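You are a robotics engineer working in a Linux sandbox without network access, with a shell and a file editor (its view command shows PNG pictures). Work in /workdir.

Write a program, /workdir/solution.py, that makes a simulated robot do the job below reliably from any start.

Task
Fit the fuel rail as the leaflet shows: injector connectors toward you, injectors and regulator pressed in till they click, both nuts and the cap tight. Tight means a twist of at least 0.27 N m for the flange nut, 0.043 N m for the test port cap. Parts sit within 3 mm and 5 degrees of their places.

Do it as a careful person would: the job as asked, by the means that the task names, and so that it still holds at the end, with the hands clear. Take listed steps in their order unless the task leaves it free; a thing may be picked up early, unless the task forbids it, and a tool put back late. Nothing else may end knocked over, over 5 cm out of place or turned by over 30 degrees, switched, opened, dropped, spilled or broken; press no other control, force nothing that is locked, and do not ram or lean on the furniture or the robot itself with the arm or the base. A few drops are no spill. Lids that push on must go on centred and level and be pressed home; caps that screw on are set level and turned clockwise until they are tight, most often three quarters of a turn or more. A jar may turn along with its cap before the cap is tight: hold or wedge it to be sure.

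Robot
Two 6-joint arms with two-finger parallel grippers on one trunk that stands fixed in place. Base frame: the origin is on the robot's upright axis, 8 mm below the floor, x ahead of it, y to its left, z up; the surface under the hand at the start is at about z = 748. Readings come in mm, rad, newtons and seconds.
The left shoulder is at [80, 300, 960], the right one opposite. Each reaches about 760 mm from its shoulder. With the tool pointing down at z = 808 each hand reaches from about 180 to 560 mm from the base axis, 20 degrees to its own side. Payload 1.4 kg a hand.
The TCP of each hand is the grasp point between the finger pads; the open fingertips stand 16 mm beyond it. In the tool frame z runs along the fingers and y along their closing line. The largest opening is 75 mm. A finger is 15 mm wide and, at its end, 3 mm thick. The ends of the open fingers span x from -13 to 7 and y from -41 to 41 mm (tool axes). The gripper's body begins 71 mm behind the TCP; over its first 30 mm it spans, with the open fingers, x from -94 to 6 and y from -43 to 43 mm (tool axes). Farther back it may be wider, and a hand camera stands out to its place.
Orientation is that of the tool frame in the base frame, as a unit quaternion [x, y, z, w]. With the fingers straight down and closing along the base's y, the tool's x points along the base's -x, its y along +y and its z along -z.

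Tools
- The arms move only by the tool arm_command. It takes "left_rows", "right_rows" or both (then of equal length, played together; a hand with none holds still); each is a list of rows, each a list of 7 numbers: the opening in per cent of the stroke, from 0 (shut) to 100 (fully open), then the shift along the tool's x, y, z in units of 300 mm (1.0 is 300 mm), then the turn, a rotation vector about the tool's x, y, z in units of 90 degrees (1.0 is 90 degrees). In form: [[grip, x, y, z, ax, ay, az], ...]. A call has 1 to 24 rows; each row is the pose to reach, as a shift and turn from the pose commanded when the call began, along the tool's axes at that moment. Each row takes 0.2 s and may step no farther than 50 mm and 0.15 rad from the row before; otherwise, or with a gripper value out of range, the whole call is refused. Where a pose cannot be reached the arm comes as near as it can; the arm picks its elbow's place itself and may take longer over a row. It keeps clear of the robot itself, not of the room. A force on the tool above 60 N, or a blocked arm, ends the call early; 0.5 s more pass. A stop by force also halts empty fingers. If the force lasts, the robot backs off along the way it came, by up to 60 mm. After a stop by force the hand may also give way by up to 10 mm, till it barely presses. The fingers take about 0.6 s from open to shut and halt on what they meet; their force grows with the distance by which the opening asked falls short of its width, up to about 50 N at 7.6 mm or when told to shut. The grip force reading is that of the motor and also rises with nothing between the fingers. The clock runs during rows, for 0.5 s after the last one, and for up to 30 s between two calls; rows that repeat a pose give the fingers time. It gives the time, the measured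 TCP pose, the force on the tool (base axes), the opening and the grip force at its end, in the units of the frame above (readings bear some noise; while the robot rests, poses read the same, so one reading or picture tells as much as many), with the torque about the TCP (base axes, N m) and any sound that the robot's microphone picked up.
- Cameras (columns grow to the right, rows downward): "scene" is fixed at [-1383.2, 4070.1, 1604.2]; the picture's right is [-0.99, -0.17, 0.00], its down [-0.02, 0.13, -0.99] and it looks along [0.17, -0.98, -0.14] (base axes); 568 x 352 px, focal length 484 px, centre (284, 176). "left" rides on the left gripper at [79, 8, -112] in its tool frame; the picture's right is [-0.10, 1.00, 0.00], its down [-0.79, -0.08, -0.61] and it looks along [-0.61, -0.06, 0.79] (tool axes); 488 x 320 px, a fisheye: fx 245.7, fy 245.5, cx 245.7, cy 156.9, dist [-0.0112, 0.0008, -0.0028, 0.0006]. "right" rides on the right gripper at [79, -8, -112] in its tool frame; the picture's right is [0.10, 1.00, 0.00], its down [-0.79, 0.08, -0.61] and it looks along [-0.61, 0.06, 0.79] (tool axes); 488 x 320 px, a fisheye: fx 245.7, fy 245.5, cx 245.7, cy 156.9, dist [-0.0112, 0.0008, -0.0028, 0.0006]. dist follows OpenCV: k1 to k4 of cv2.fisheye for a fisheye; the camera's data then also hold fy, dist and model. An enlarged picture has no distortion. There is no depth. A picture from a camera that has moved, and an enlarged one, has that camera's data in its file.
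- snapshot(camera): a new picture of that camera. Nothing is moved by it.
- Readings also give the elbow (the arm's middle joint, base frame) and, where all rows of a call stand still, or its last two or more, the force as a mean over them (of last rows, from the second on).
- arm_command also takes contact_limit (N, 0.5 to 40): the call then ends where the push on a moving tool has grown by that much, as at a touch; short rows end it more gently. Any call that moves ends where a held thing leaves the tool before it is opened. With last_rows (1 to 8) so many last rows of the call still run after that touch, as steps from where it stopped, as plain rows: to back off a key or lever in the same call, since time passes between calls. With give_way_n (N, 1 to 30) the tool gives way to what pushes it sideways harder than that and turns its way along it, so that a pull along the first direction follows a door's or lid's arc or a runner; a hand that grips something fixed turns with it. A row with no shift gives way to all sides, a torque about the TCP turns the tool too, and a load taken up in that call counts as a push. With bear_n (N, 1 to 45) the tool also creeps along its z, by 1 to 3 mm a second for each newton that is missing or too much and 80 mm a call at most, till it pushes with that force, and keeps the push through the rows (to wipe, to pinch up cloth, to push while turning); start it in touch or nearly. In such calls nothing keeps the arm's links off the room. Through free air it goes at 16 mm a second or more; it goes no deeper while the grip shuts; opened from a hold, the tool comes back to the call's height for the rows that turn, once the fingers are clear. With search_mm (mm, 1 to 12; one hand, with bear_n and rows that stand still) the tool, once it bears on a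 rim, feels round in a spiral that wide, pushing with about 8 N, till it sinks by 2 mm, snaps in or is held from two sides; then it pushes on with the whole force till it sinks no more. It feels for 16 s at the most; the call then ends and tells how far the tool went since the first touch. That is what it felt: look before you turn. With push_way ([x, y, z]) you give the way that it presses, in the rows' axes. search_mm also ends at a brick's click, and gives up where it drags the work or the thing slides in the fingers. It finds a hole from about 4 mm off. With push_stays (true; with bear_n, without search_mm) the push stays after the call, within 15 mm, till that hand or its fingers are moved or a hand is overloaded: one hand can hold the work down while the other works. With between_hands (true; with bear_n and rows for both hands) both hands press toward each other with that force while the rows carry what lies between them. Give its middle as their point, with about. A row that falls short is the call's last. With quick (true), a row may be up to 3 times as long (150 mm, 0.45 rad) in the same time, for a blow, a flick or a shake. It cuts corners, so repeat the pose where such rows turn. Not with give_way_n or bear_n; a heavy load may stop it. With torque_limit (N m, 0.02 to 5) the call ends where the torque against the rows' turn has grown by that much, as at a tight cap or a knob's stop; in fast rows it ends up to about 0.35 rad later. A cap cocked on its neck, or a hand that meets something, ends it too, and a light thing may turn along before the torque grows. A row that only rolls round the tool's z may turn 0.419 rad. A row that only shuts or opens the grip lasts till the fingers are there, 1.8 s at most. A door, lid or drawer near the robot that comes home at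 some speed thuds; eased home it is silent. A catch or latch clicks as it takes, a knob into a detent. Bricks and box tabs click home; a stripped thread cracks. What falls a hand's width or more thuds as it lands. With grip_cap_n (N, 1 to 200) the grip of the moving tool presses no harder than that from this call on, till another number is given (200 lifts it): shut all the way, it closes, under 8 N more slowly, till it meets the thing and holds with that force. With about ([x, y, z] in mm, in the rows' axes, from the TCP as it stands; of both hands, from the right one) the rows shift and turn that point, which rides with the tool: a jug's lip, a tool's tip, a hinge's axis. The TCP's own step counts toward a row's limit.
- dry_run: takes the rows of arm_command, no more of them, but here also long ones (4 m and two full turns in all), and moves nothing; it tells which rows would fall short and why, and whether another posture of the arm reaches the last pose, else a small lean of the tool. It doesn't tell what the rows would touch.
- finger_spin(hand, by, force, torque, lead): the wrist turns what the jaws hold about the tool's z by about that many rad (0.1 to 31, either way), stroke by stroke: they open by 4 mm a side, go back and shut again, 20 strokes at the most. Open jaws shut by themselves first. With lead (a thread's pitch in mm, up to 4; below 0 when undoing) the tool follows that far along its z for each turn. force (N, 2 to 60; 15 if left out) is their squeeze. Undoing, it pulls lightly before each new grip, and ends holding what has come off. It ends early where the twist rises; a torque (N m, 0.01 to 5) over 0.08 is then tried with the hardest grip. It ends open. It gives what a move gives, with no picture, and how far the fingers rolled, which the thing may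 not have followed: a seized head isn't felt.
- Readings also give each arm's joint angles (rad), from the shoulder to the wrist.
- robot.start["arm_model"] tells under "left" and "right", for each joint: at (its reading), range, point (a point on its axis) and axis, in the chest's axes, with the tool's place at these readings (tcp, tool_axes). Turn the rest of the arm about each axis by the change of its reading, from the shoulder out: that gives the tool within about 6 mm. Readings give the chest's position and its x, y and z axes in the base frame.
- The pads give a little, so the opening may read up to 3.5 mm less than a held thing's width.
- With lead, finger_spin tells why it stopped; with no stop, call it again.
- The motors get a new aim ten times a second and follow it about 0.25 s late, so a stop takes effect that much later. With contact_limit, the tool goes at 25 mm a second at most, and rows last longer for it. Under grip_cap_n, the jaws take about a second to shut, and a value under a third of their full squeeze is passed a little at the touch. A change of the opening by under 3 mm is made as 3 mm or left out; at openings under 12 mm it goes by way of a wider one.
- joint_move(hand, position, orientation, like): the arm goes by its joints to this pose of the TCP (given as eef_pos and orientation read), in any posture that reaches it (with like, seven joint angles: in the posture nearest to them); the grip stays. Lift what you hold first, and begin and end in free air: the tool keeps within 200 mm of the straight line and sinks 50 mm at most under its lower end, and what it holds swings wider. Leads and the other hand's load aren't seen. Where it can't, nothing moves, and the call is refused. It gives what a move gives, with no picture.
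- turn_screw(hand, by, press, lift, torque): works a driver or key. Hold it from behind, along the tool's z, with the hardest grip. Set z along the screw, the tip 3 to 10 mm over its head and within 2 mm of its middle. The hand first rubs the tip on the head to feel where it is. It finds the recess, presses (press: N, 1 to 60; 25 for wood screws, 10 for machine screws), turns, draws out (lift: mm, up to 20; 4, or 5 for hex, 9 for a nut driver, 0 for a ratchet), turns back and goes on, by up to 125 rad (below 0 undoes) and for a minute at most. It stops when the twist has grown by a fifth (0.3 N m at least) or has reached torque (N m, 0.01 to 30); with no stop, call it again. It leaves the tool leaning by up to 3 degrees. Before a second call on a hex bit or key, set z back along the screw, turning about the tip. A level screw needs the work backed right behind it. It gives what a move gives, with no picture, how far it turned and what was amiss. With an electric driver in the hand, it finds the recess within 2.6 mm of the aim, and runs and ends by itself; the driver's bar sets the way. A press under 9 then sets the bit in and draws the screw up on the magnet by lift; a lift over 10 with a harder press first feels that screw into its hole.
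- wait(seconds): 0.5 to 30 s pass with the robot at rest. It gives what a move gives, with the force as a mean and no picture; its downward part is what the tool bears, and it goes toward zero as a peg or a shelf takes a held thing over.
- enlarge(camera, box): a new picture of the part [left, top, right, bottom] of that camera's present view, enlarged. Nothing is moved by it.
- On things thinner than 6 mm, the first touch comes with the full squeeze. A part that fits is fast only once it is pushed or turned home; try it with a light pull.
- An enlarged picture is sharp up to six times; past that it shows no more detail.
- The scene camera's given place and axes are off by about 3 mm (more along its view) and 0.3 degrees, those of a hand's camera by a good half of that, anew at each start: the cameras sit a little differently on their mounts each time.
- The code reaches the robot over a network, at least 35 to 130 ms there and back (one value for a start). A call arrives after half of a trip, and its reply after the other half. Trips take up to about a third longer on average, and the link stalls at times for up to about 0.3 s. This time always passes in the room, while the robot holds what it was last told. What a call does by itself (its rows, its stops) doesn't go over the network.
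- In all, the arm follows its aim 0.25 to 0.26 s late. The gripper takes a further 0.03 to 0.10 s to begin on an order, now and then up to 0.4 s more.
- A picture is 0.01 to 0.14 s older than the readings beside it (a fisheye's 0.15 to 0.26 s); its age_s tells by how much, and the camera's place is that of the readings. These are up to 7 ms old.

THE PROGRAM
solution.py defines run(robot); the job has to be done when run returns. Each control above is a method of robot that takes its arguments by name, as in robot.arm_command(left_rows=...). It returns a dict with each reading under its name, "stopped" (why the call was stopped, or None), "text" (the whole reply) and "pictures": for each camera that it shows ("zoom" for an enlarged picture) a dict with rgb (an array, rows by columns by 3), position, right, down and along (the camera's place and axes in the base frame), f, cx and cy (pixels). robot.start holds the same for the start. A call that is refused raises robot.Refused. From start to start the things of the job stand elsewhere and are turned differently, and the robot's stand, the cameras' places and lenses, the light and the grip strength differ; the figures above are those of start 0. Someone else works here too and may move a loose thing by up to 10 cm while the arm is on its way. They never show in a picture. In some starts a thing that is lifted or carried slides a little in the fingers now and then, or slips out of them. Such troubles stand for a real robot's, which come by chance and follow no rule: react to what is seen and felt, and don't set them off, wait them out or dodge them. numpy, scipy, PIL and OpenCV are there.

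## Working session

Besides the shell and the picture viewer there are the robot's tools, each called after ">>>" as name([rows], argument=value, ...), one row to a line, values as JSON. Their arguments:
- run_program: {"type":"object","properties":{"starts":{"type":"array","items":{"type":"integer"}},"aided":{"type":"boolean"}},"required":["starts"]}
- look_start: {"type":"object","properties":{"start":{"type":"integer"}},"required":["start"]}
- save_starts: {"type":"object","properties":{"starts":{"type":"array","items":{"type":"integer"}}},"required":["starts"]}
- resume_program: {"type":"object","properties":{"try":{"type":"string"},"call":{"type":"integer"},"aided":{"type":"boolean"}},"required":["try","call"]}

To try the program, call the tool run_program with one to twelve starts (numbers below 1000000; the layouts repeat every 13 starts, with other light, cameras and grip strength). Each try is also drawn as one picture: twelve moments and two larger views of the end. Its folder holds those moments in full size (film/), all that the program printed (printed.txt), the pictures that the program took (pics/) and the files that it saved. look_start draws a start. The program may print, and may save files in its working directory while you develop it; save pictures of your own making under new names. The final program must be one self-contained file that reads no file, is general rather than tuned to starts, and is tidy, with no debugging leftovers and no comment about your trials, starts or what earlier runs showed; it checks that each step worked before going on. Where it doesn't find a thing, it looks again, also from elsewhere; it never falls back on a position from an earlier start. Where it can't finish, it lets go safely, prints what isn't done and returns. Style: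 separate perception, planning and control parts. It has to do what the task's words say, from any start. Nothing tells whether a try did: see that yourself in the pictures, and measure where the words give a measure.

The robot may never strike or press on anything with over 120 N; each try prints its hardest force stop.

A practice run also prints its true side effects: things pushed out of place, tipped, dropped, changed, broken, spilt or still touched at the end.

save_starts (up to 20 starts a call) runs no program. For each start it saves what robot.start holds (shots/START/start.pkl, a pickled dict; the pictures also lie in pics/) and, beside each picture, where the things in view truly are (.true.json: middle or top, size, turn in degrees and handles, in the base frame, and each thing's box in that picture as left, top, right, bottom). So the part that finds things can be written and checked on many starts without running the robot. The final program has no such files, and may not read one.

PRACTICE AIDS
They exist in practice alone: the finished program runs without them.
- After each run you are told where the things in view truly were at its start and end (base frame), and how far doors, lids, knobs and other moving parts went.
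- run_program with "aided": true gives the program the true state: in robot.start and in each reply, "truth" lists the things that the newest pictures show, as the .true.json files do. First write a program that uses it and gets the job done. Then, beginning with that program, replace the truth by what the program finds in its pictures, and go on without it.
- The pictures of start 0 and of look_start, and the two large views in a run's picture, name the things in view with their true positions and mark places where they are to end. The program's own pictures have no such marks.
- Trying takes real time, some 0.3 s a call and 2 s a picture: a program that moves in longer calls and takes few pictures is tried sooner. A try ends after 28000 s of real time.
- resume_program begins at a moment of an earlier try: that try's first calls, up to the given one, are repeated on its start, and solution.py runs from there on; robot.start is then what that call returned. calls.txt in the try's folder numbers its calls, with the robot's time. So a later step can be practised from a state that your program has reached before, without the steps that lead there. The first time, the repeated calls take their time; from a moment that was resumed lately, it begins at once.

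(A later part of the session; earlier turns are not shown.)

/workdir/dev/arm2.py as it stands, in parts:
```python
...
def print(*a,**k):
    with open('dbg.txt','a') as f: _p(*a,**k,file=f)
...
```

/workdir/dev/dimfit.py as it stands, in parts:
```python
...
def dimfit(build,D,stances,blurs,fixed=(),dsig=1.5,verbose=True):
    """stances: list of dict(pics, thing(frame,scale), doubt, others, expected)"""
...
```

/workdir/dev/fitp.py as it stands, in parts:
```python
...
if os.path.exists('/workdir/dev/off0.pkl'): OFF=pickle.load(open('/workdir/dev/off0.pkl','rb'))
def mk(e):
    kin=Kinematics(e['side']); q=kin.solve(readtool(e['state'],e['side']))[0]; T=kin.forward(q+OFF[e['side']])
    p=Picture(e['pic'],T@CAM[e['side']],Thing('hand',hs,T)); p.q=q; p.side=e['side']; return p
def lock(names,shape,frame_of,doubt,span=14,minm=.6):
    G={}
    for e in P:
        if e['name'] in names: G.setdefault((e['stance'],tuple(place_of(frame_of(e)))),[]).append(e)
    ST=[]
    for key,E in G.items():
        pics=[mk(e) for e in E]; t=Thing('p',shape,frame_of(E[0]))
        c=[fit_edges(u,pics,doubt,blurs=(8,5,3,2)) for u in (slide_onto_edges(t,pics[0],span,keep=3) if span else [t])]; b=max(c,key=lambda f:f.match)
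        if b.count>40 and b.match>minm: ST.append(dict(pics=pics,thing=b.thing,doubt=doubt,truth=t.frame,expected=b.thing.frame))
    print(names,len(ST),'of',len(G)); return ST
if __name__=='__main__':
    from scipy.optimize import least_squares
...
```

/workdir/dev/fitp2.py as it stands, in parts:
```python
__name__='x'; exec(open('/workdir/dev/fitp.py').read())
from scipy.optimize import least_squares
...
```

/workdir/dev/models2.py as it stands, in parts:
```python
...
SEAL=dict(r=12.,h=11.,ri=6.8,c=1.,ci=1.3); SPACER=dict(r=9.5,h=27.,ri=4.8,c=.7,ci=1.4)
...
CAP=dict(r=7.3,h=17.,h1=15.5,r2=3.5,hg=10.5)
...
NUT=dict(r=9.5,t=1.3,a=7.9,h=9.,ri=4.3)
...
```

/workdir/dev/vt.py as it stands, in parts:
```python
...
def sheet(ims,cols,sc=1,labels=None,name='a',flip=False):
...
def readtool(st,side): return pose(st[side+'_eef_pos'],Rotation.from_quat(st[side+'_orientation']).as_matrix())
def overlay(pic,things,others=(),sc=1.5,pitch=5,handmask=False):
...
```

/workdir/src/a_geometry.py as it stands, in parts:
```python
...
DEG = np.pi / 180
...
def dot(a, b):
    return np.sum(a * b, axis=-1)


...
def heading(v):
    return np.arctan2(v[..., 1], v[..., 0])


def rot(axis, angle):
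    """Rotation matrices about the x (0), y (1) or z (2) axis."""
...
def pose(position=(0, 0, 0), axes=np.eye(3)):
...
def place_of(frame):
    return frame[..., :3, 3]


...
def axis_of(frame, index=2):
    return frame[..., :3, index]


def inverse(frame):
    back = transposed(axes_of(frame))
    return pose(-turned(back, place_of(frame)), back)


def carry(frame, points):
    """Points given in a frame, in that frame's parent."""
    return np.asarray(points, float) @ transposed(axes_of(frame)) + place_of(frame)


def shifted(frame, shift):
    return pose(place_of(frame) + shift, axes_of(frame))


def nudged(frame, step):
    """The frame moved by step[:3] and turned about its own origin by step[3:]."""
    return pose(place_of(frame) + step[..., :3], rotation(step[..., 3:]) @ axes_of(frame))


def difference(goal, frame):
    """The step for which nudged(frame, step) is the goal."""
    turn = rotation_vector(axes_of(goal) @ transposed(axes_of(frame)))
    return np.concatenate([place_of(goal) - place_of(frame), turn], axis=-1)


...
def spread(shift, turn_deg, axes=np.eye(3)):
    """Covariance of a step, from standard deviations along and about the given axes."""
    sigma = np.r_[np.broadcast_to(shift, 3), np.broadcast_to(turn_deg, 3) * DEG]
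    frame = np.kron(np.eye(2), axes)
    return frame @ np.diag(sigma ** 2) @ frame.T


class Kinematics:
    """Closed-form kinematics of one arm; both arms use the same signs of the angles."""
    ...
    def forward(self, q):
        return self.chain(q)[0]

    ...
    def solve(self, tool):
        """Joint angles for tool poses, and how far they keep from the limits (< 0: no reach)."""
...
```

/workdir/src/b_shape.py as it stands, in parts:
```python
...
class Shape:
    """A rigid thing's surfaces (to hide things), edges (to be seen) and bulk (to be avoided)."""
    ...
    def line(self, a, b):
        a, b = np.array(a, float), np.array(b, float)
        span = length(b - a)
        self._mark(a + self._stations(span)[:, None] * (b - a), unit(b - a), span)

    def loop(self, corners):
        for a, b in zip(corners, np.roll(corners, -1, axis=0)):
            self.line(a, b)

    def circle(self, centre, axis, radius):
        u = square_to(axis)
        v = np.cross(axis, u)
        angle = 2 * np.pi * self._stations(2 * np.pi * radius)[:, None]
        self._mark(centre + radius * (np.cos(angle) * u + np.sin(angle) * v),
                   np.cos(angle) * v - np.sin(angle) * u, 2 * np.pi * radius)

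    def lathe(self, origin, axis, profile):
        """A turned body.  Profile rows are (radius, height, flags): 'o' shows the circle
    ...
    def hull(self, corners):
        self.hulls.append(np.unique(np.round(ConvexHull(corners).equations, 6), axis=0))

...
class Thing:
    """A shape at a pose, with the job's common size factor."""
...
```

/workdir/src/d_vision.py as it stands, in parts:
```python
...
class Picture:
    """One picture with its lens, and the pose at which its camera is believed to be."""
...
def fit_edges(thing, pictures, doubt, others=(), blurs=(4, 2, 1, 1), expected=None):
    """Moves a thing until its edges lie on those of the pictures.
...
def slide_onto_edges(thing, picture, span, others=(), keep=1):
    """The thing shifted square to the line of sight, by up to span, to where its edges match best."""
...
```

View /workdir/pics/a.png

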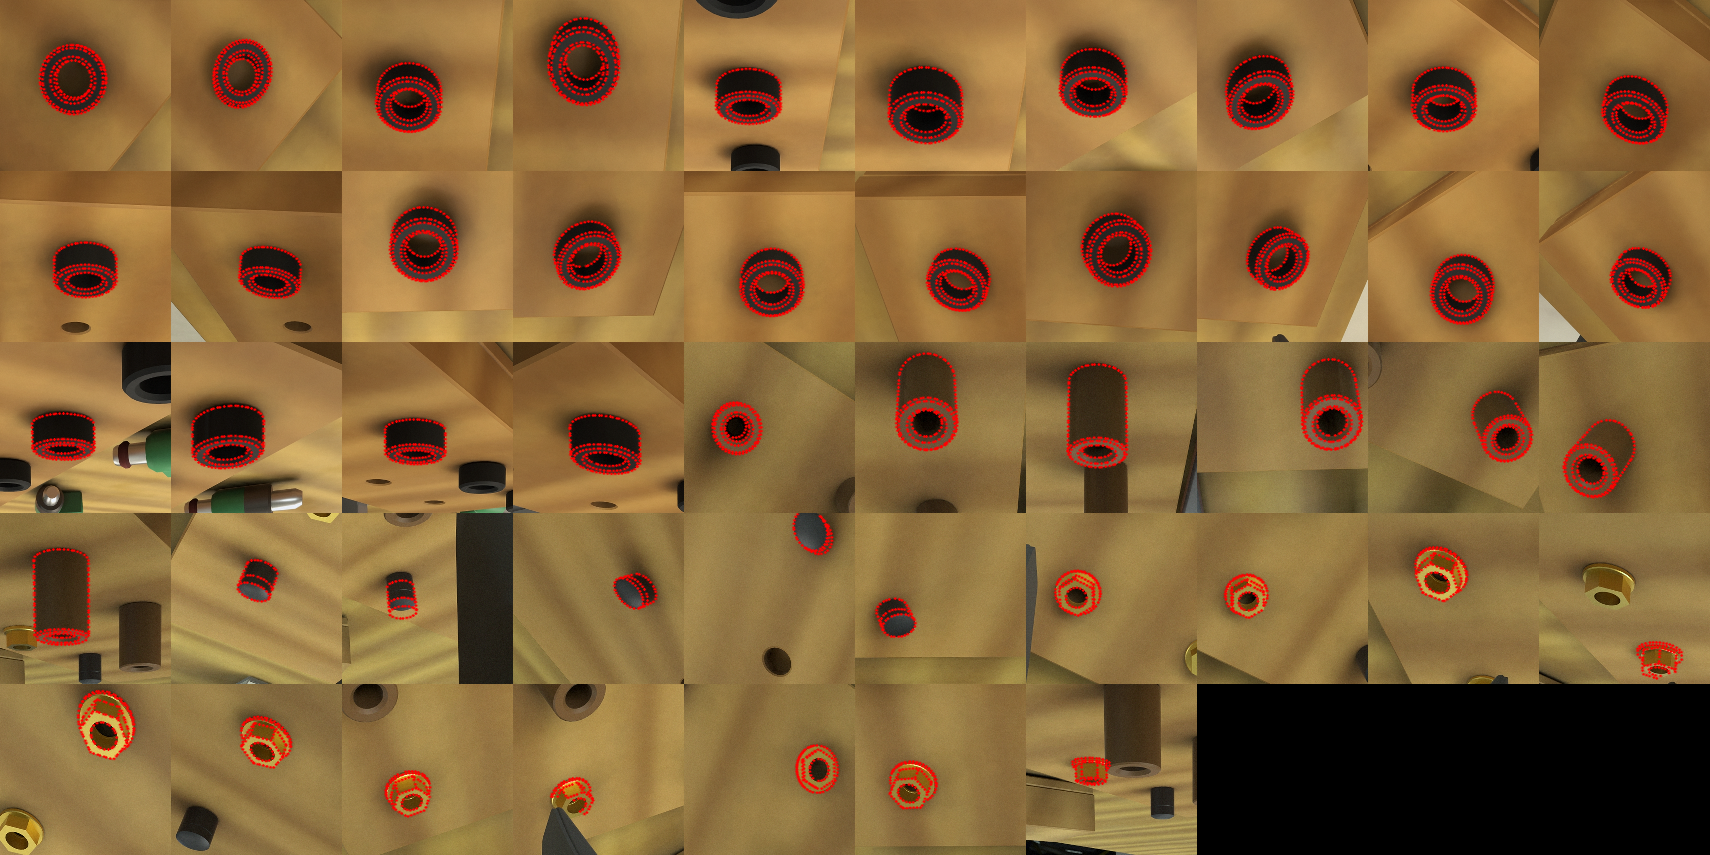

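```bash
cd /workdir && cat > dev/fitp3.py <<'EOF'
exec(open('/workdir/dev/vt.py').read())
from scipy.optimize import least_squares
U=np.array([1,1,1,57.3,57.3,57.3])
obs,mo=pickle.load(open('/workdir/dev/obs0.pkl','rb'))
CAM={'left':pose([79.85+2.83,6.3+.43,-112.6-2.62],[[-0.0962,-0.7878,-0.6083],[0.9954,-0.0759,-0.0591],[0.0004,-0.6112,0.7915]]),'right':pose([79.25-2.17,-6.4-3,-113.6+2.2],[[0.0982,-0.7868,-0.6094],[0.9952,0.0779,0.0597],[0.0005,-0.6123,0.7906]])}
for c in CAM.values(): c[:3,:3]=Rotation.from_matrix(c[:3,:3]).as_matrix()
K={s:Kinematics(s) for s in CAM}
def run(mode):
    def res(x,raw=False):
        off={'left':x[:6]*DEG,'right':x[6:12]*DEG}; M=pose(x[12:15],rot(2,x[15]*DEG)); a=[];b=[]
        mt={'left':x[16:22]/U,'right':x[22:28]/U}; bs={'left':x[28:34]/U,'right':x[34:40]/U}
        def cam(s,q):
            T=K[s].forward(q+off[s]); B=pose(K[s].base); T=nudged(B,bs[s])@inverse(B)@T
            return T@nudged(CAM[s],mt[s])
        for s,q,ray,X0,n in obs:
            l=carry(inverse(cam(s,q)),X0); a.append((l-ray*dot(l,ray))[:2])
        for s,q,CM in mo: b.append(difference(cam(s,q)@CM,M)*U)
        pm=np.tile(mode[0],2); pb=np.tile(mode[1],2)
        return (np.array(a),np.array(b)) if raw else np.r_[np.ravel(a)/.8,np.ravel(np.array(b)/[.8,.8,.8,.15,.15,.15]),x[16:28]/pm,x[28:40]/pb,x[:12]/2]
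    x=np.r_[np.zeros(12),520,-55,748,1.5,np.zeros(24)]
    for loss in ('soft_l1','cauchy'): x=least_squares(res,x,loss=loss,f_scale=2,max_nfev=25).x
    a,b=res(x,True); print(mode); print(x[:12],x[12:16]); print(' mount',x[16:28]); print(' base',x[28:]); print(' res',1.48*np.median(np.abs(a),0),1.48*np.median(np.abs(b),0))
    return x,a,b
t=[.01]*6
x,a,b=run((t,t)); print(np.c_[a].T)
x,a,b=run(([2,2,2,.3,.3,.3],t)); pickle.dump(x,open('/workdir/dev/x0.pkl','wb'))
x,a,b=run(([2,2,2,.3,.3,.3],[5,5,5,1,1,1]))
EOF
time python dev/fitp3.py
```

```text
([0.01, 0.01, 0.01, 0.01, 0.01, 0.01], [0.01, 0.01, 0.01, 0.01, 0.01, 0.01])
[-0.55 -0.15  0.09 -0.11  0.48  2.61 -0.36  2.49 -2.7   3.43 -0.92  1.34] [523.42 -52.51 748.47   1.99]
 mount [ 0.    0.   -0.   -0.    0.   -0.   -0.   -0.   -0.    0.   -0.01  0.  ]
 base [ 0.    0.    0.    0.55 -0.   -0.    0.    0.   -0.    0.   -0.   -0.  ]
 res [1.84 1.51] [1.26 1.84 0.89 0.13 0.13 0.14]
[[ -0.54  -1.43  -0.46  -1.21   0.08  -1.     0.31   0.35  -0.05  -1.15   0.83   1.06   0.4    0.66   0.39   0.21  -1.05  -0.93   1.69   2.21   0.77   0.05  -0.53
   -1.66  10.15   4.49   4.67  -2.15  -3.97   4.82  -0.13   4.49   1.87  -2.66  -3.89   7.67   9.46  10.78   3.55 -12.39   3.31   4.03   0.44   1.24  -3.79   5.76
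    0.6 ]
 [  1.02   1.02  -0.58  -0.52  -0.32   0.04   0.5   -0.3    2.38   1.53   0.68   0.28   0.15  -0.64   0.46   0.92  -1.51  -2.15  -1.07  -0.73   0.66   0.46   0.91
    1.08  -1.26   1.15  -3.27   4.96   1.62  -4.06  -2.32   4.35  -2.16   4.45   0.02  -0.84   0.07   0.59   0.18 -29.8    3.83   4.19  -3.58  -3.66  -0.23  -1.47
   -1.99]]
([2, 2, 2, 0.3, 0.3, 0.3], [0.01, 0.01, 0.01, 0.01, 0.01, 0.01])
[-0.59  0.12 -0.04 -0.15  0.53  2.64 -0.29  2.31 -2.61  3.58 -0.86  1.48] [521.76 -52.1  751.18   1.91]
 mount [ 0.9   0.23 -4.19 -0.02 -0.04  0.03  0.33  0.77 -1.71  0.08 -0.1  -0.04]
 base [ 0.    0.   -0.    0.44 -0.   -0.    0.    0.   -0.    0.   -0.   -0.04]
 res [2.   1.77] [1.19 1.32 0.96 0.11 0.12 0.13]
([2, 2, 2, 0.3, 0.3, 0.3], [5, 5, 5, 1, 1, 1])
[-0.11  0.6   0.39 -0.71  0.56  2.83  0.07  0.5   0.58  2.58 -0.74  1.68] [526.59 -51.7  750.99   2.18]
 mount [ 0.19  0.24 -3.6  -0.    0.05  0.03  0.3   0.41 -3.22 -0.02 -0.09  0.01]
 base [ 0.55 -2.34  1.92  0.14 -0.34 -0.03 14.83  0.55 -1.97 -0.13 -0.45  0.02]
 res [0.73 0.85] [0.94 1.33 0.86 0.14 0.14 0.12]
real	0m42.047s
user	0m50.421s
sys	0m0.049s
```

```bash
cd /workdir && python - <<'EOF'
s=open('dev/fitp3.py').read()
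s=s[:s.index('t=[.01]*6')]+'''
x,a,b=run(([2,2,2,.3,.3,.3],[15,15,15,.001,.001,.001])); pickle.dump(x,open('/workdir/dev/x0.pkl','wb'))
qh=np.array([0,.469,1.62-np.pi/2,1.042,0,0])
for i,sd in enumerate(('left','right')):
    print(sd,difference(K[sd].forward(qh+x[6*i:6*i+6]*DEG),K[sd].forward(qh))*U)
print(np.c_[a].T)
'''
s=s.replace("for loss in ('soft_l1','cauchy'): x=least_squares(res,x,loss=loss,f_scale=2,max_nfev=25).x","for loss in ('soft_l1','soft_l1'): x=least_squares(res,x,loss=loss,f_scale=2,max_nfev=25,x_scale='jac').x").replace(".001",".02")
exec(s)
EOF
```

```text
([2, 2, 2, 0.3, 0.3, 0.3], [15, 15, 15, 0.02, 0.02, 0.02])
[-0.18  0.44  0.51 -0.82  0.74  2.93 -0.    0.07  0.68  2.64 -0.91  1.6 ] [527.38 -52.08 751.46   2.11]
 mount [ 0.43  0.06 -3.27 -0.05 -0.02  0.05  0.72  0.61 -3.21  0.03 -0.18  0.  ]
 base [ 1.35 -2.62  3.57  0.01 -0.01 -0.   15.86  1.47 -1.45 -0.01 -0.01 -0.  ]
 res [0.79 1.04] [0.97 1.13 0.9  0.12 0.14 0.13]
left [ 0.18  3.34 -4.77  0.76  0.14 -3.1 ]
right [-14.76  -1.42  -0.43  -0.94   3.37  -1.59]
[[  0.1   -1.01  -0.12  -0.75   0.4   -0.32   0.82   0.26  -0.28  -0.91   0.33   0.92   0.84   0.38  -0.86  -0.53  -0.29  -0.76  -0.51   0.61   0.25  -0.74   0.25
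   -0.06   1.32  -0.03   0.03   0.29  -0.19   0.65   0.01   1.22  -2.36  -0.02   1.06   0.53   1.35   1.41  -0.43 -16.94   0.72   1.07  -1.16  -0.78   0.51   0.96
    0.37]
 [  0.46   0.7   -1.09  -0.67  -0.75  -0.05   0.52  -0.1    2.     1.17   1.13   0.63   0.79  -0.19  -0.09   0.31  -0.75  -1.59  -0.91  -0.75  -0.01  -0.09   0.73
    0.77   0.08  -0.76  -0.14   1.69   0.04  -0.76   0.67   1.55  -2.69   0.95  -0.62   0.83   0.35   0.42  -1.38 -26.1    0.69   1.19  -0.55  -0.29  -0.45  -0.36
    1.19]]
```

```bash
cd /workdir
python - <<'EOF'
s=open('/workdir/dev/fitp.py').read()
a=s.index("def mk(e):"); b=s.index("def lock(")
s=s[:a]+'''X0=pickle.load(open('/workdir/dev/x0.pkl','rb'))
def mk(e):
    i=0 if e['side']=='left' else 1
    kin=Kinematics(e['side']); q=kin.solve(readtool(e['state'],e['side']))[0]; T=shifted(kin.forward(q+X0[6*i:6*i+6]*DEG),X0[28+6*i:31+6*i])
    c=T@nudged(CAM[e['side']],X0[16+6*i:22+6*i]/U)
    p=Picture(e['pic'],c,Thing('hand',hs,c@inverse(CAM[e['side']]))); p.q=q; p.side=e['side']; return p
'''+s[b:s.index("if __name__")]
open('/workdir/dev/fitp.py','w').write(s)
EOF
cat > dev/fitq.py <<'EOF'
exec(open('/workdir/dev/fitp.py').read())
ims=[]
for n,b,D,h in(('seal',ring,SEAL,5.5),('spacer',ring,SPACER,13.5),('cap',cap,CAP,8.5),('nut',nut,NUT,4.5)):
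    ST=lock([n],b(**D),lambda e:pose(np.array(e['at'])-[0,0,h],rot(2,3*DEG)),spread(1.2,[.3,.3,20]),span=4)
    D,st=dimfit(b,D,ST,(5,3,2,2,1.5),verbose=False); print([round(s['match'],2) for s in ST])
    print(np.mean([s['thing'].place-place_of(s['truth']) for s in ST],0))
    ims+=[overlay(s['pics'][0],[s['thing']],sc=.8,pitch=12) for s in ST[1:5]]
sheet(ims,4)
EOF
python dev/fitq.py
```

```text
['seal'] 24 of 24

dict(r=11.91,h=10.93,ri=7.06,c=1.09,ci=1.33)
weak: []
[np.float64(0.8), np.float64(0.86), np.float64(0.81), np.float64(0.87), np.float64(0.81), np.float64(0.79), np.float64(0.86), np.float64(0.87), np.float64(0.82), np.float64(0.8), np.float64(0.81), np.float64(0.79), np.float64(0.86), np.float64(0.85), np.float64(0.81), np.float64(0.84), np.float64(0.83), np.float64(0.81), np.float64(0.81), np.float64(0.84), np.float64(0.89), np.float64(0.89), np.float64(0.84), np.float64(0.85)]
[ 0.41 -0.09 -2.09]
['spacer'] 10 of 10

dict(r=9.50,h=27.17,ri=4.76,c=0.53,ci=1.30)
weak: []
[np.float64(0.8), np.float64(0.83), np.float64(0.86), np.float64(0.88), np.float64(0.83), np.float64(0.87), np.float64(0.84), np.float64(0.84), np.float64(0.83), np.float64(0.85)]
[-0.4  -0.37  1.47]
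['cap'] 10 of 10

dict(r=7.18,h=17.00,h1=15.91,r2=3.50,hg=10.68)
weak: [('h', 1.5), ('r2', 1.5)]
[np.float64(0.79), np.float64(0.89), np.float64(0.87), np.float64(0.89), np.float64(0.88), np.float64(0.83), np.float64(0.89), np.float64(0.73), np.float64(0.86), np.float64(0.87)]
[-0.15  0.21 -1.06]
['nut'] 17 of 20

dict(r=9.10,t=2.27,a=8.07,h=9.08,ri=4.57)
weak: []
[np.float64(0.81), np.float64(0.82), np.float64(0.87), np.float64(0.82), np.float64(0.86), np.float64(0.87), np.float64(0.87), np.float64(0.84), np.float64(0.84), np.float64(0.85), np.float64(0.86), np.float64(0.83), np.float64(0.84), np.float64(0.81), np.float64(0.85), np.float64(0.86), np.float64(0.81)]
[ 0.15 -0.1  -0.52]
```

View /workdir/pics/a.png

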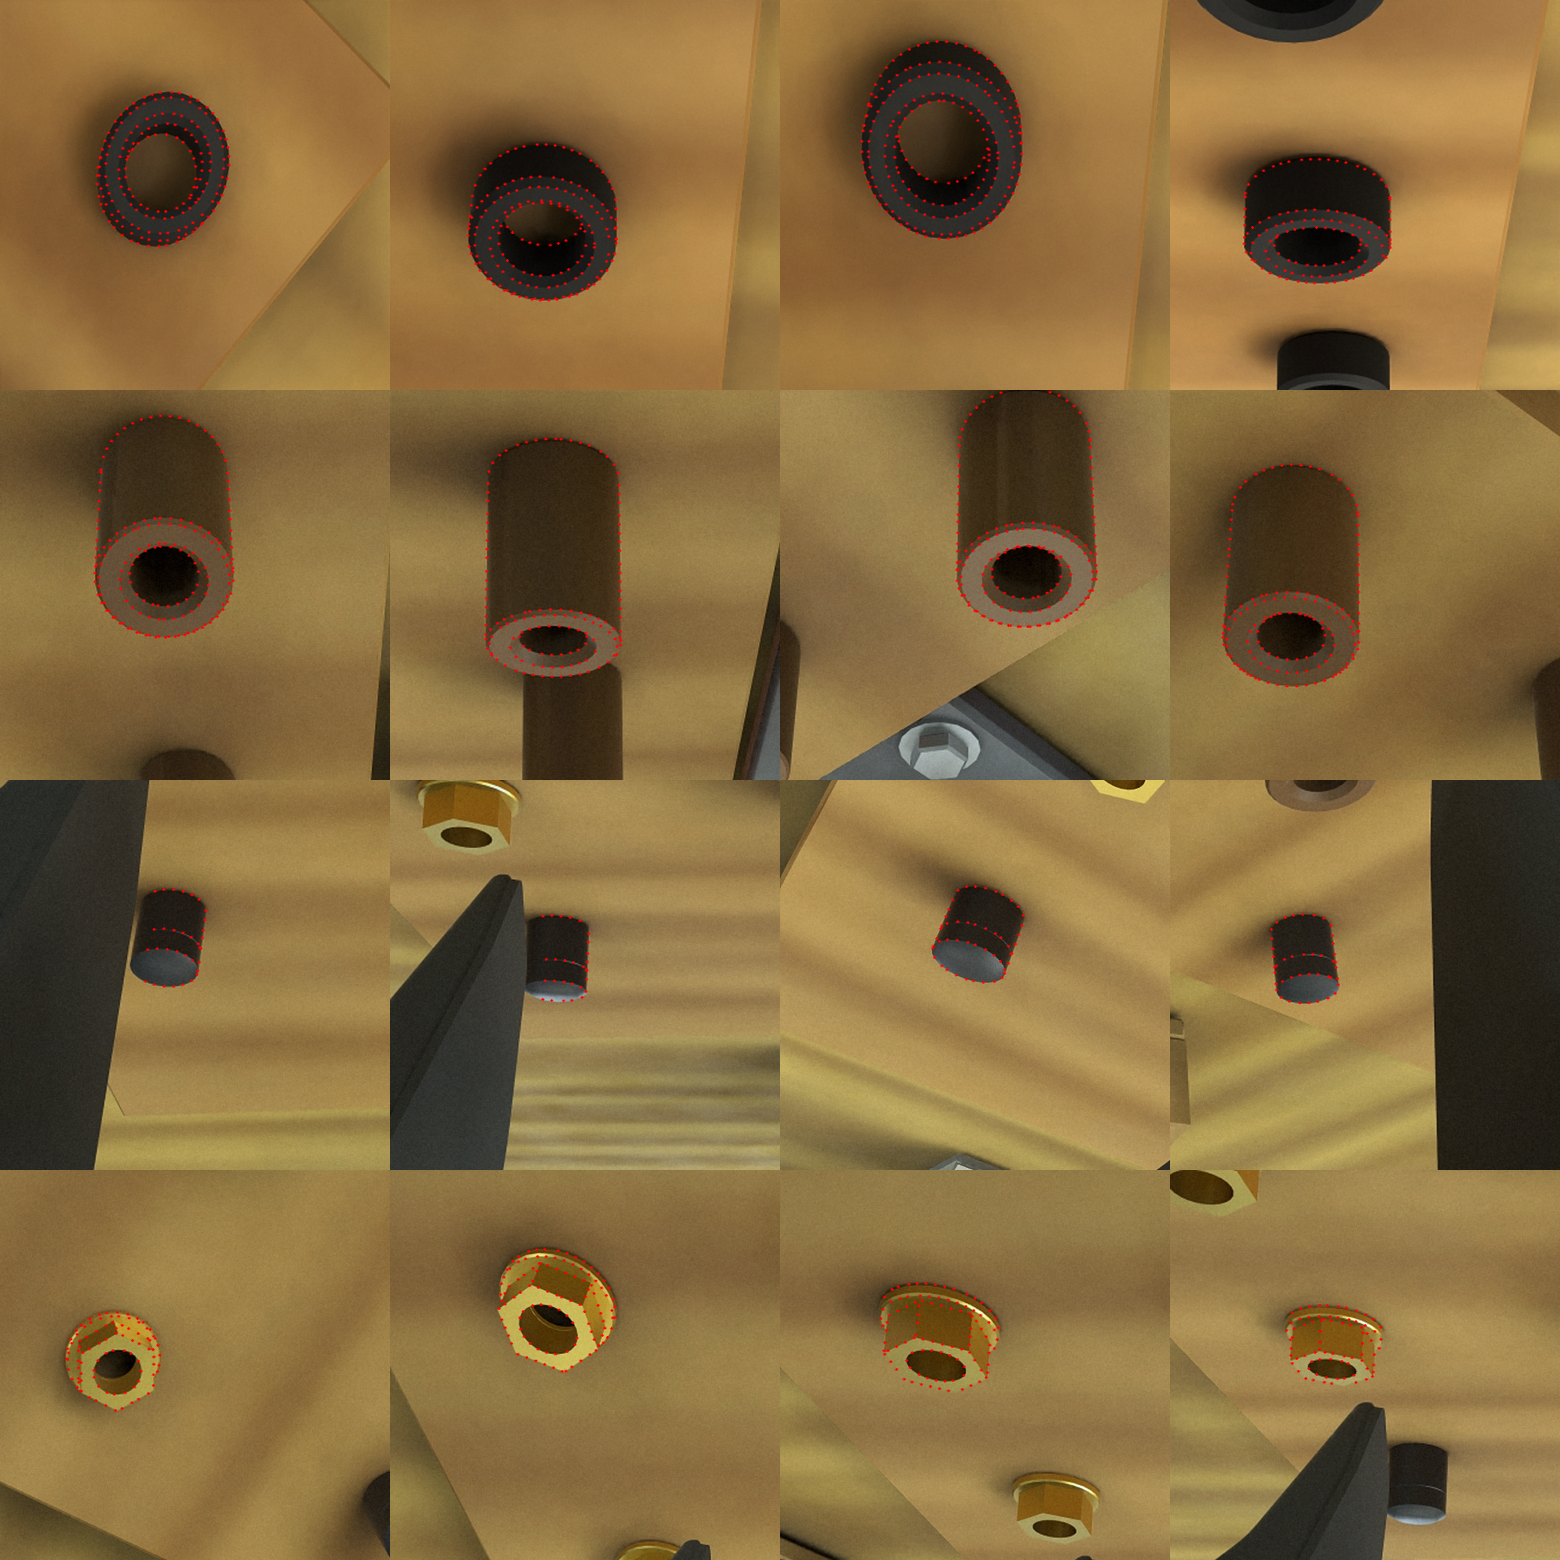

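```bash
cd /workdir && cat >> dev/models2.py <<'EOF'
SEAL=dict(r=11.91,h=10.93,ri=7.06,c=1.09,ci=1.33); SPACER=dict(r=9.50,h=27.17,ri=4.76,c=0.53,ci=1.30); CAP=dict(r=7.18,h=17.00,h1=15.91,r2=3.50,hg=10.68)
def nut(r,t,t2,a,h,ri):
    s=Shape(); s.lathe(O,Z,[(ri,0,''),(r,0,'o'),(r,t,'o'),(a*.87,t2,''),(ri,t2,'')]); s.circle(Z*h,Z,ri)
    c=np.array([[a*np.cos(k*np.pi/3),a*np.sin(k*np.pi/3),0] for k in range(6)])
    s.hull(np.vstack([c+Z*t,c+Z*h])); s.loop(c+Z*h)
    for p in c: s.line(p+Z*t2,p+Z*h)
    return s
NUT=dict(r=9.5,t=1.1,t2=2.5,a=8.07,h=9.08,ri=4.57)
EOF
python - <<'EOF'
s=open('/workdir/dev/fitp.py').read()
s=s.replace("t=Thing('p',shape,frame_of(E[0]))","fr=frame_of(E[0]); t=Thing('p',shape,fr)").replace("def lock(names,shape,frame_of,doubt,span=14,minm=.6):","def lock(names,shape,frame_of,doubt,span=14,minm=.6,yaws=(0,)):")
s=s.replace("for u in (slide_onto_edges(t,pics[0],span,keep=3) if span else [t])]","for y in yaws for u in (slide_onto_edges(t.at(fr@pose(axes=rot(2,y*DEG))),pics[0],span,keep=2) if span else [t.at(fr@pose(axes=rot(2,y*DEG)))])]")
open('/workdir/dev/fitp.py','w').write(s)
EOF
cat > dev/fitq.py <<'EOF'
exec(open('/workdir/dev/fitp.py').read())
ims=[]
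ST=lock(['nut'],nut(**NUT),lambda e:pose(np.array(e['at'])-[0,0,4.5]),spread(1.2,[.3,.3,10]),span=4,yaws=(0,15,30,45))
D,st=dimfit(nut,NUT,ST,(5,3,2,2,1.5),verbose=False); print(np.array([heading(axis_of(s['thing'].frame,0))/DEG%60 for s in ST]))
for nm in('reg','inj'):
    E=[e for e in P if e['name']==nm]
    print([t for t in E[0]['truth'] if nm in t['name']][:1])
    ims+=[e['pic']['rgb'] for e in E[:10 if nm=='reg' else 20:1]]
sheet(ims,6,sc=.6)
EOF
python dev/fitq.py
```

```text
['nut'] 17 of 20

dict(r=9.28,t=1.60,t2=2.50,a=8.10,h=9.01,ri=4.59)
weak: [('t2', 1.5)]
[2.6  2.68 2.82 2.88 2.86 2.42 2.48 2.73 3.29 2.33 2.47 2.67 2.67 2.94 2.52 2.4  2.07]
[{'name': 'pressure regulator', 'centre': [384.0, -466.0, 768.0], 'size': [40.0, 40.0, 57.0], 'yaw': 94.0, 'tilt': 90, 'foot_top_z': [748.0, 788.0]}]
[{'name': 'injector seal', 'centre': [384.0, 270.0, 783.0], 'size': [24.0, 24.0, 11.0], 'yaw': -88.0, 'tilt': 0, 'foot_top_z': [777.0, 788.0]}]
```

View /workdir/pics/a.png

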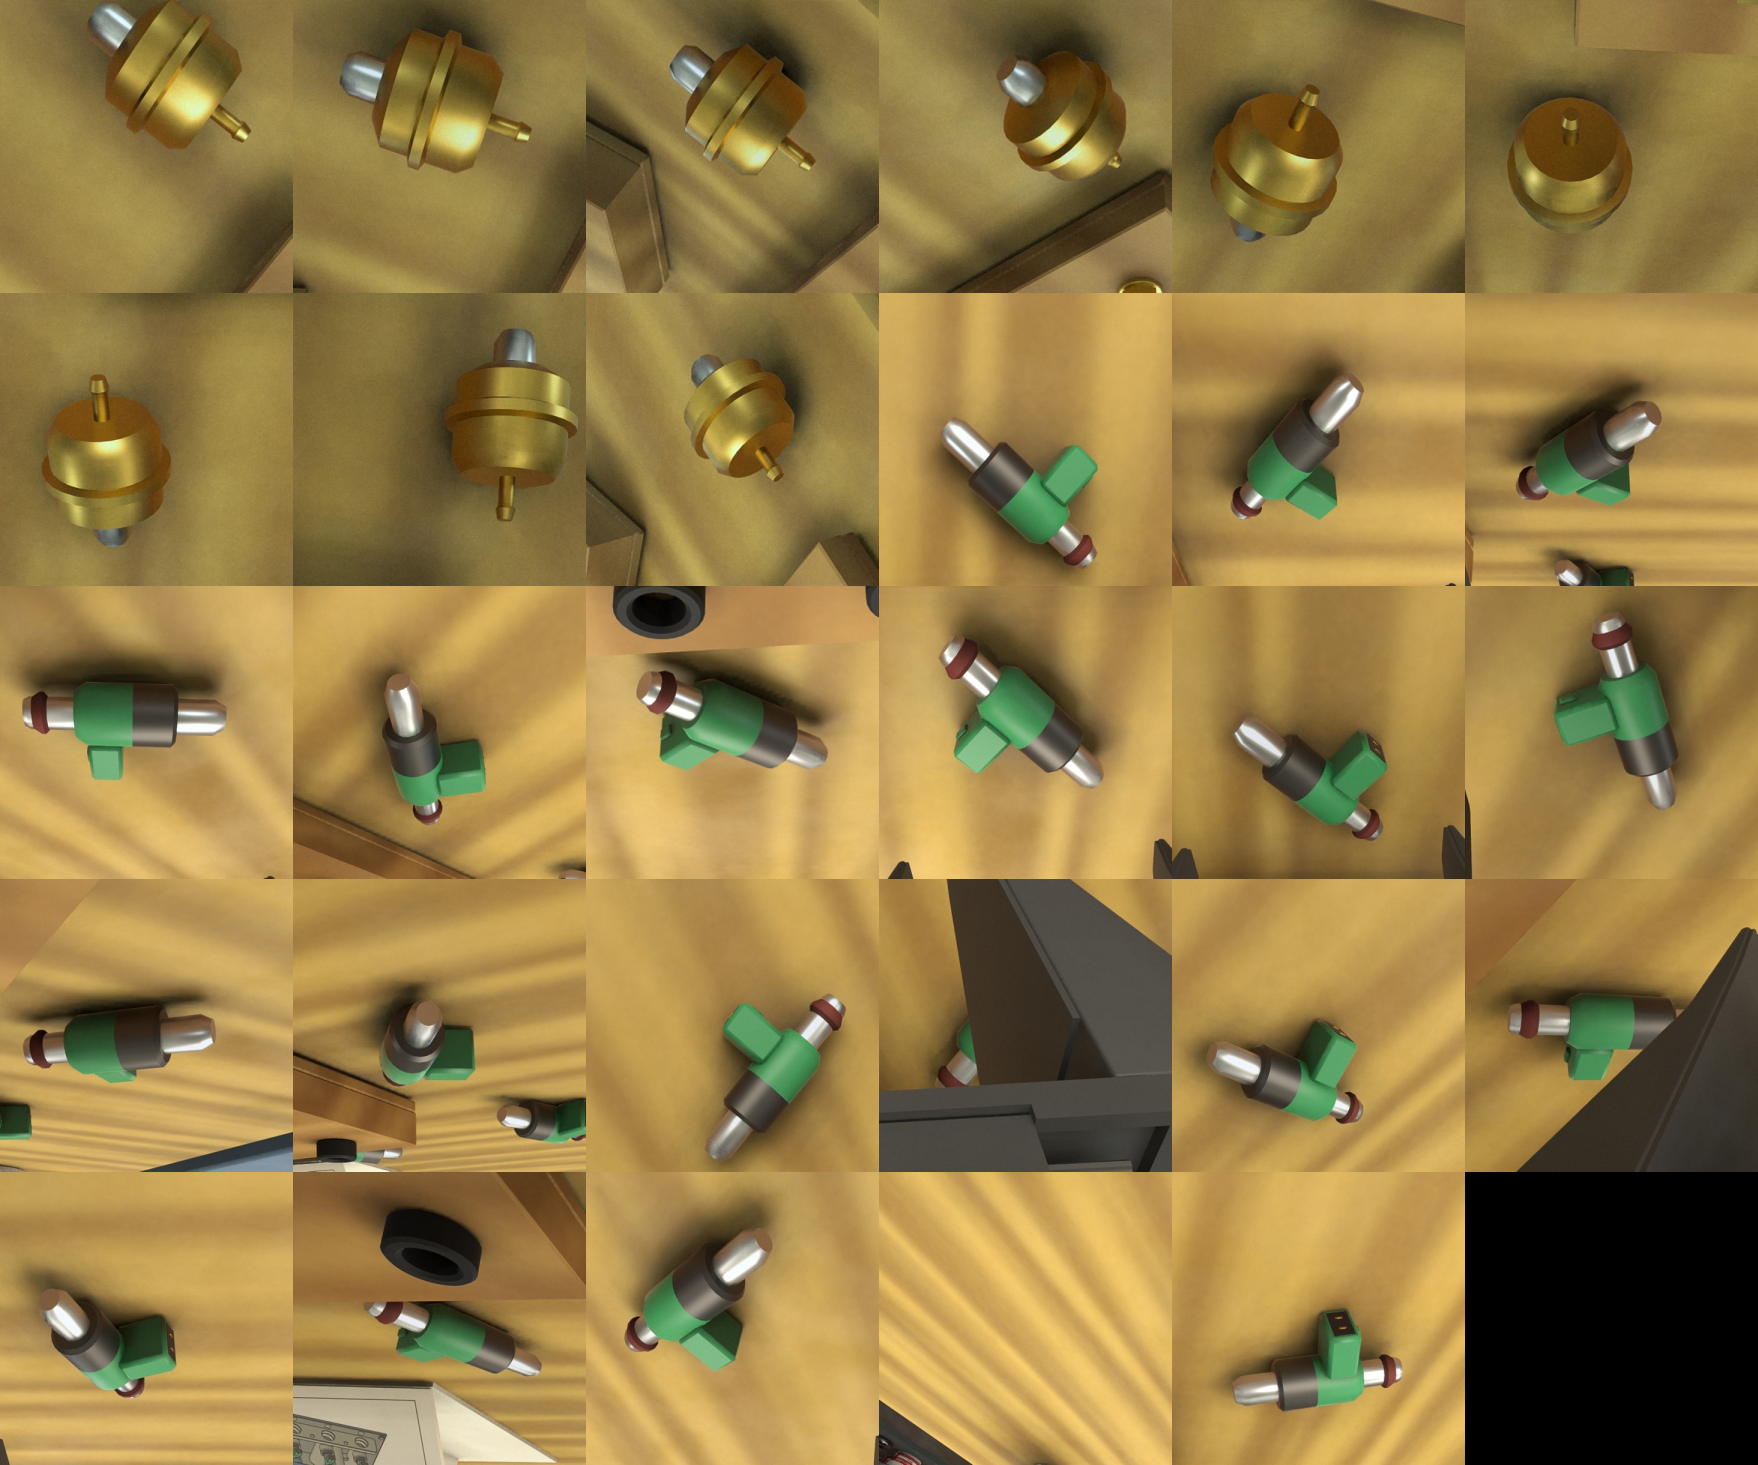

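```bash
cd /workdir && cat >> dev/models2.py <<'EOF'
NUT=dict(r=9.28,t=1.60,t2=2.50,a=8.10,h=9.01,ri=4.59)
def reg(r0,rs,z1,z2,rb0,rb,z3,z4,rf,z5,z6,rb2,rt,z7,rn,z8,rn2,rn3,h):
    s=Shape(); s.lathe(O,Z,[(0,0,''),(r0,0,'o|'),(rs,z1,'|'),(rs,z2,'o'),(rb0,z2,'|'),(rb,z3,'o|'),(rb,z4,'o'),(rf,z4,'o|'),(rf,z5,'o'),(rb2,z5,'o|'),(rb2,z6,'|'),(rt,z7,'o'),(rn,z7,'|'),(rn,z8,''),(rn2,z8,'|'),(rn3,h,'o'),(0,h,'')]); return s
REG=dict(r0=3.8,rs=6.,z1=4.,z2=12.,rb0=13.,rb=17.5,z3=15.,z4=24.,rf=20.,z5=27.,z6=39.,rb2=17.,rt=13.5,z7=44.,rn=2.,z8=53.,rn2=2.7,rn3=1.8,h=57.)
def inj(r0,rn,z1,z2,rb0,rb,z3,z4,z5,rt,z6,ri,z7,ro,z8,z9,rh,h,cx,cy,c0,c1,cc):
    s=Shape(); s.lathe(O,Z,[(0,0,''),(r0,0,'o|'),(rn,z1,'|'),(rn,z2,'o'),(rb0,z2,'o'),(rb,z3,'o|'),(rb,z4,'o|'),(rb,z5,'|'),(rt,z6,'o'),(ri,z6,'o|'),(ri,z7,'o|'),(ro,z8,'|'),(ri,z9,'o|'),(rh,h,'o'),(0,h,'')])
    sec=lambda x,c:np.array([(-x,y,z) for y,z in((-cy+c,c0),(cy-c,c0),(cy,c0+c),(cy,c1-c),(cy-c,c1),(-cy+c,c1),(-cy,c1-c),(-cy,c0+c))])
    end=np.array([(-cx,y*(cy-cc),z) for y,z in((-1,c0+cc),(1,c0+cc),(1,c1-cc),(-1,c1-cc))])
    s.hull(np.vstack([sec(5,cc),sec(cx-cc,cc),end])); s.loop(end)
    for a,b in zip(sec(10,cc),sec(cx-cc,cc)): s.line(a,b)
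    e=sec(cx-cc,cc)
    for i in(0,2,4,6): s.line(e[i],e[i+1])
    return s
INJ=dict(r0=3.8,rn=6.2,z1=5.,z2=19.,rb0=9.5,rb=11.,z3=20.5,z4=36.5,z5=55.5,rt=8.,z6=60.,ri=5.8,z7=70.,ro=7.3,z8=72.,z9=75.5,rh=4.5,h=79.,cx=29.,cy=9.,c0=43.,c1=56.,cc=1.3)
EOF
cat > dev/fitq.py <<'EOF'
exec(open('/workdir/dev/fitp.py').read())
ims=[]
def lying(c,yaw,h,off=0):
    a=np.array([np.cos(yaw),np.sin(yaw),0]); return lambda roll: pose(np.array(c)-a*h/2,np.stack([np.cross(Z,a),Z,a],1)@rot(2,roll))
def best(name,shape,cands,at):
    E=[e for e in P if e['name']==name and list(e['at'])==at]; pics=[mk(e) for e in E]; out=[]
    for fr in cands:
        f=fit_edges(Thing('p',shape,fr),pics[:6],spread(4,5),blurs=(14,10,6,4)); out.append(f)
    print(name,[round(f.match,2) for f in out]); f=max(out,key=lambda f:f.match); print(f.thing.frame[:3]); return f.thing.frame
fr=best('reg',reg(**REG),[lying([384,-466,768],y*DEG,57)(0) for y in (4,94,184,274)],[384,-466,768])
ST=lock(['reg'],reg(**REG),lambda e:fr,spread(1.2,.5),span=3)
D,st=dimfit(reg,REG,ST,(8,5,3,3,2,2,1.5),verbose=False)
ims+=[overlay(s['pics'][0],[s['thing']],sc=.8,pitch=10) for s in ST[1:5]]
F={}
for at,yaw in(([504,381,759],49),([665,383,759],112),([682,211,759],-63)):
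    c=[]
    for y in (0,90,180,270):
        for r in(0,np.pi):
            f=lying(at,(yaw+y)*DEG,79)(r); c.append(shifted(f,axis_of(f,0)*9))
    F[tuple(at)]=best('inj',inj(**INJ),c,at)
ST=lock(['inj'],inj(**INJ),lambda e:F[tuple(e['at'])],spread(1.2,[1,1,1]),span=3,minm=.7)
D,st=dimfit(inj,INJ,ST,(8,5,3,3,2,2,1.5),verbose=False)
ims+=[overlay(s['pics'][0],[s['thing']],sc=.8,pitch=10) for s in ST[0:16:2]]
sheet(ims,4)
EOF
python dev/fitq.py
```

```text
reg [0.48, 0.65, 0.5, 0.58]
[[  -1.      0.     -0.05  385.63]
 [  -0.05   -0.02    1.   -492.96]
 [   0.      1.      0.02  767.09]]
['reg'] 9 of 9

dict(r0=4.49,rs=6.37,z1=3.22,z2=11.90,rb0=10.63,rb=17.19,z3=16.16,z4=25.84,rf=19.84,z5=29.14,z6=39.77,rb2=17.08,rt=13.90,z7=44.21,rn=2.33,z8=53.12,rn2=3.15,rn3=2.08,h=57.17)
weak: [('z1', 0.21), ('z2', 0.14), ('rb0', 0.25), ('z6', 0.15), ('z8', 1.45), ('rn2', 0.39), ('h', 0.1)]
inj [0.41, 0.41, 0.54, 0.4, 0.48, 0.44, 0.36, 0.75]
[[ -0.64  -0.08   0.76 468.83]
 [ -0.75  -0.09  -0.65 401.62]
 [  0.12  -0.99  -0.   759.41]]
inj [0.36, 0.42, 0.55, 0.43, 0.48, 0.37, 0.4, 0.74]
[[  0.4    0.01   0.92 634.54]
 [ -0.91  -0.08   0.4  358.91]
 [  0.08  -1.    -0.02 758.34]]
inj [0.48, 0.47, 0.58, 0.48, 0.52, 0.51, 0.42, 0.69]
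[[ -0.47   0.03  -0.88 716.92]
 [  0.88  -0.03  -0.47 236.85]
 [ -0.04  -1.    -0.01 756.81]]
['inj'] 21 of 25

dict(r0=4.22,rn=6.36,z1=4.42,z2=19.32,rb0=9.55,rb=11.19,z3=20.93,z4=36.37,z5=54.84,rt=8.48,z6=58.88,ri=5.90,z7=69.54,ro=7.81,z8=71.63,z9=75.37,rh=4.91,h=78.91,cx=28.52,cy=8.51,c0=40.89,c1=54.72,cc=0.00)
weak: [('z1', 0.17), ('z5', 0.16), ('z8', 0.15), ('z9', 0.1), ('h', 0.1)]
```

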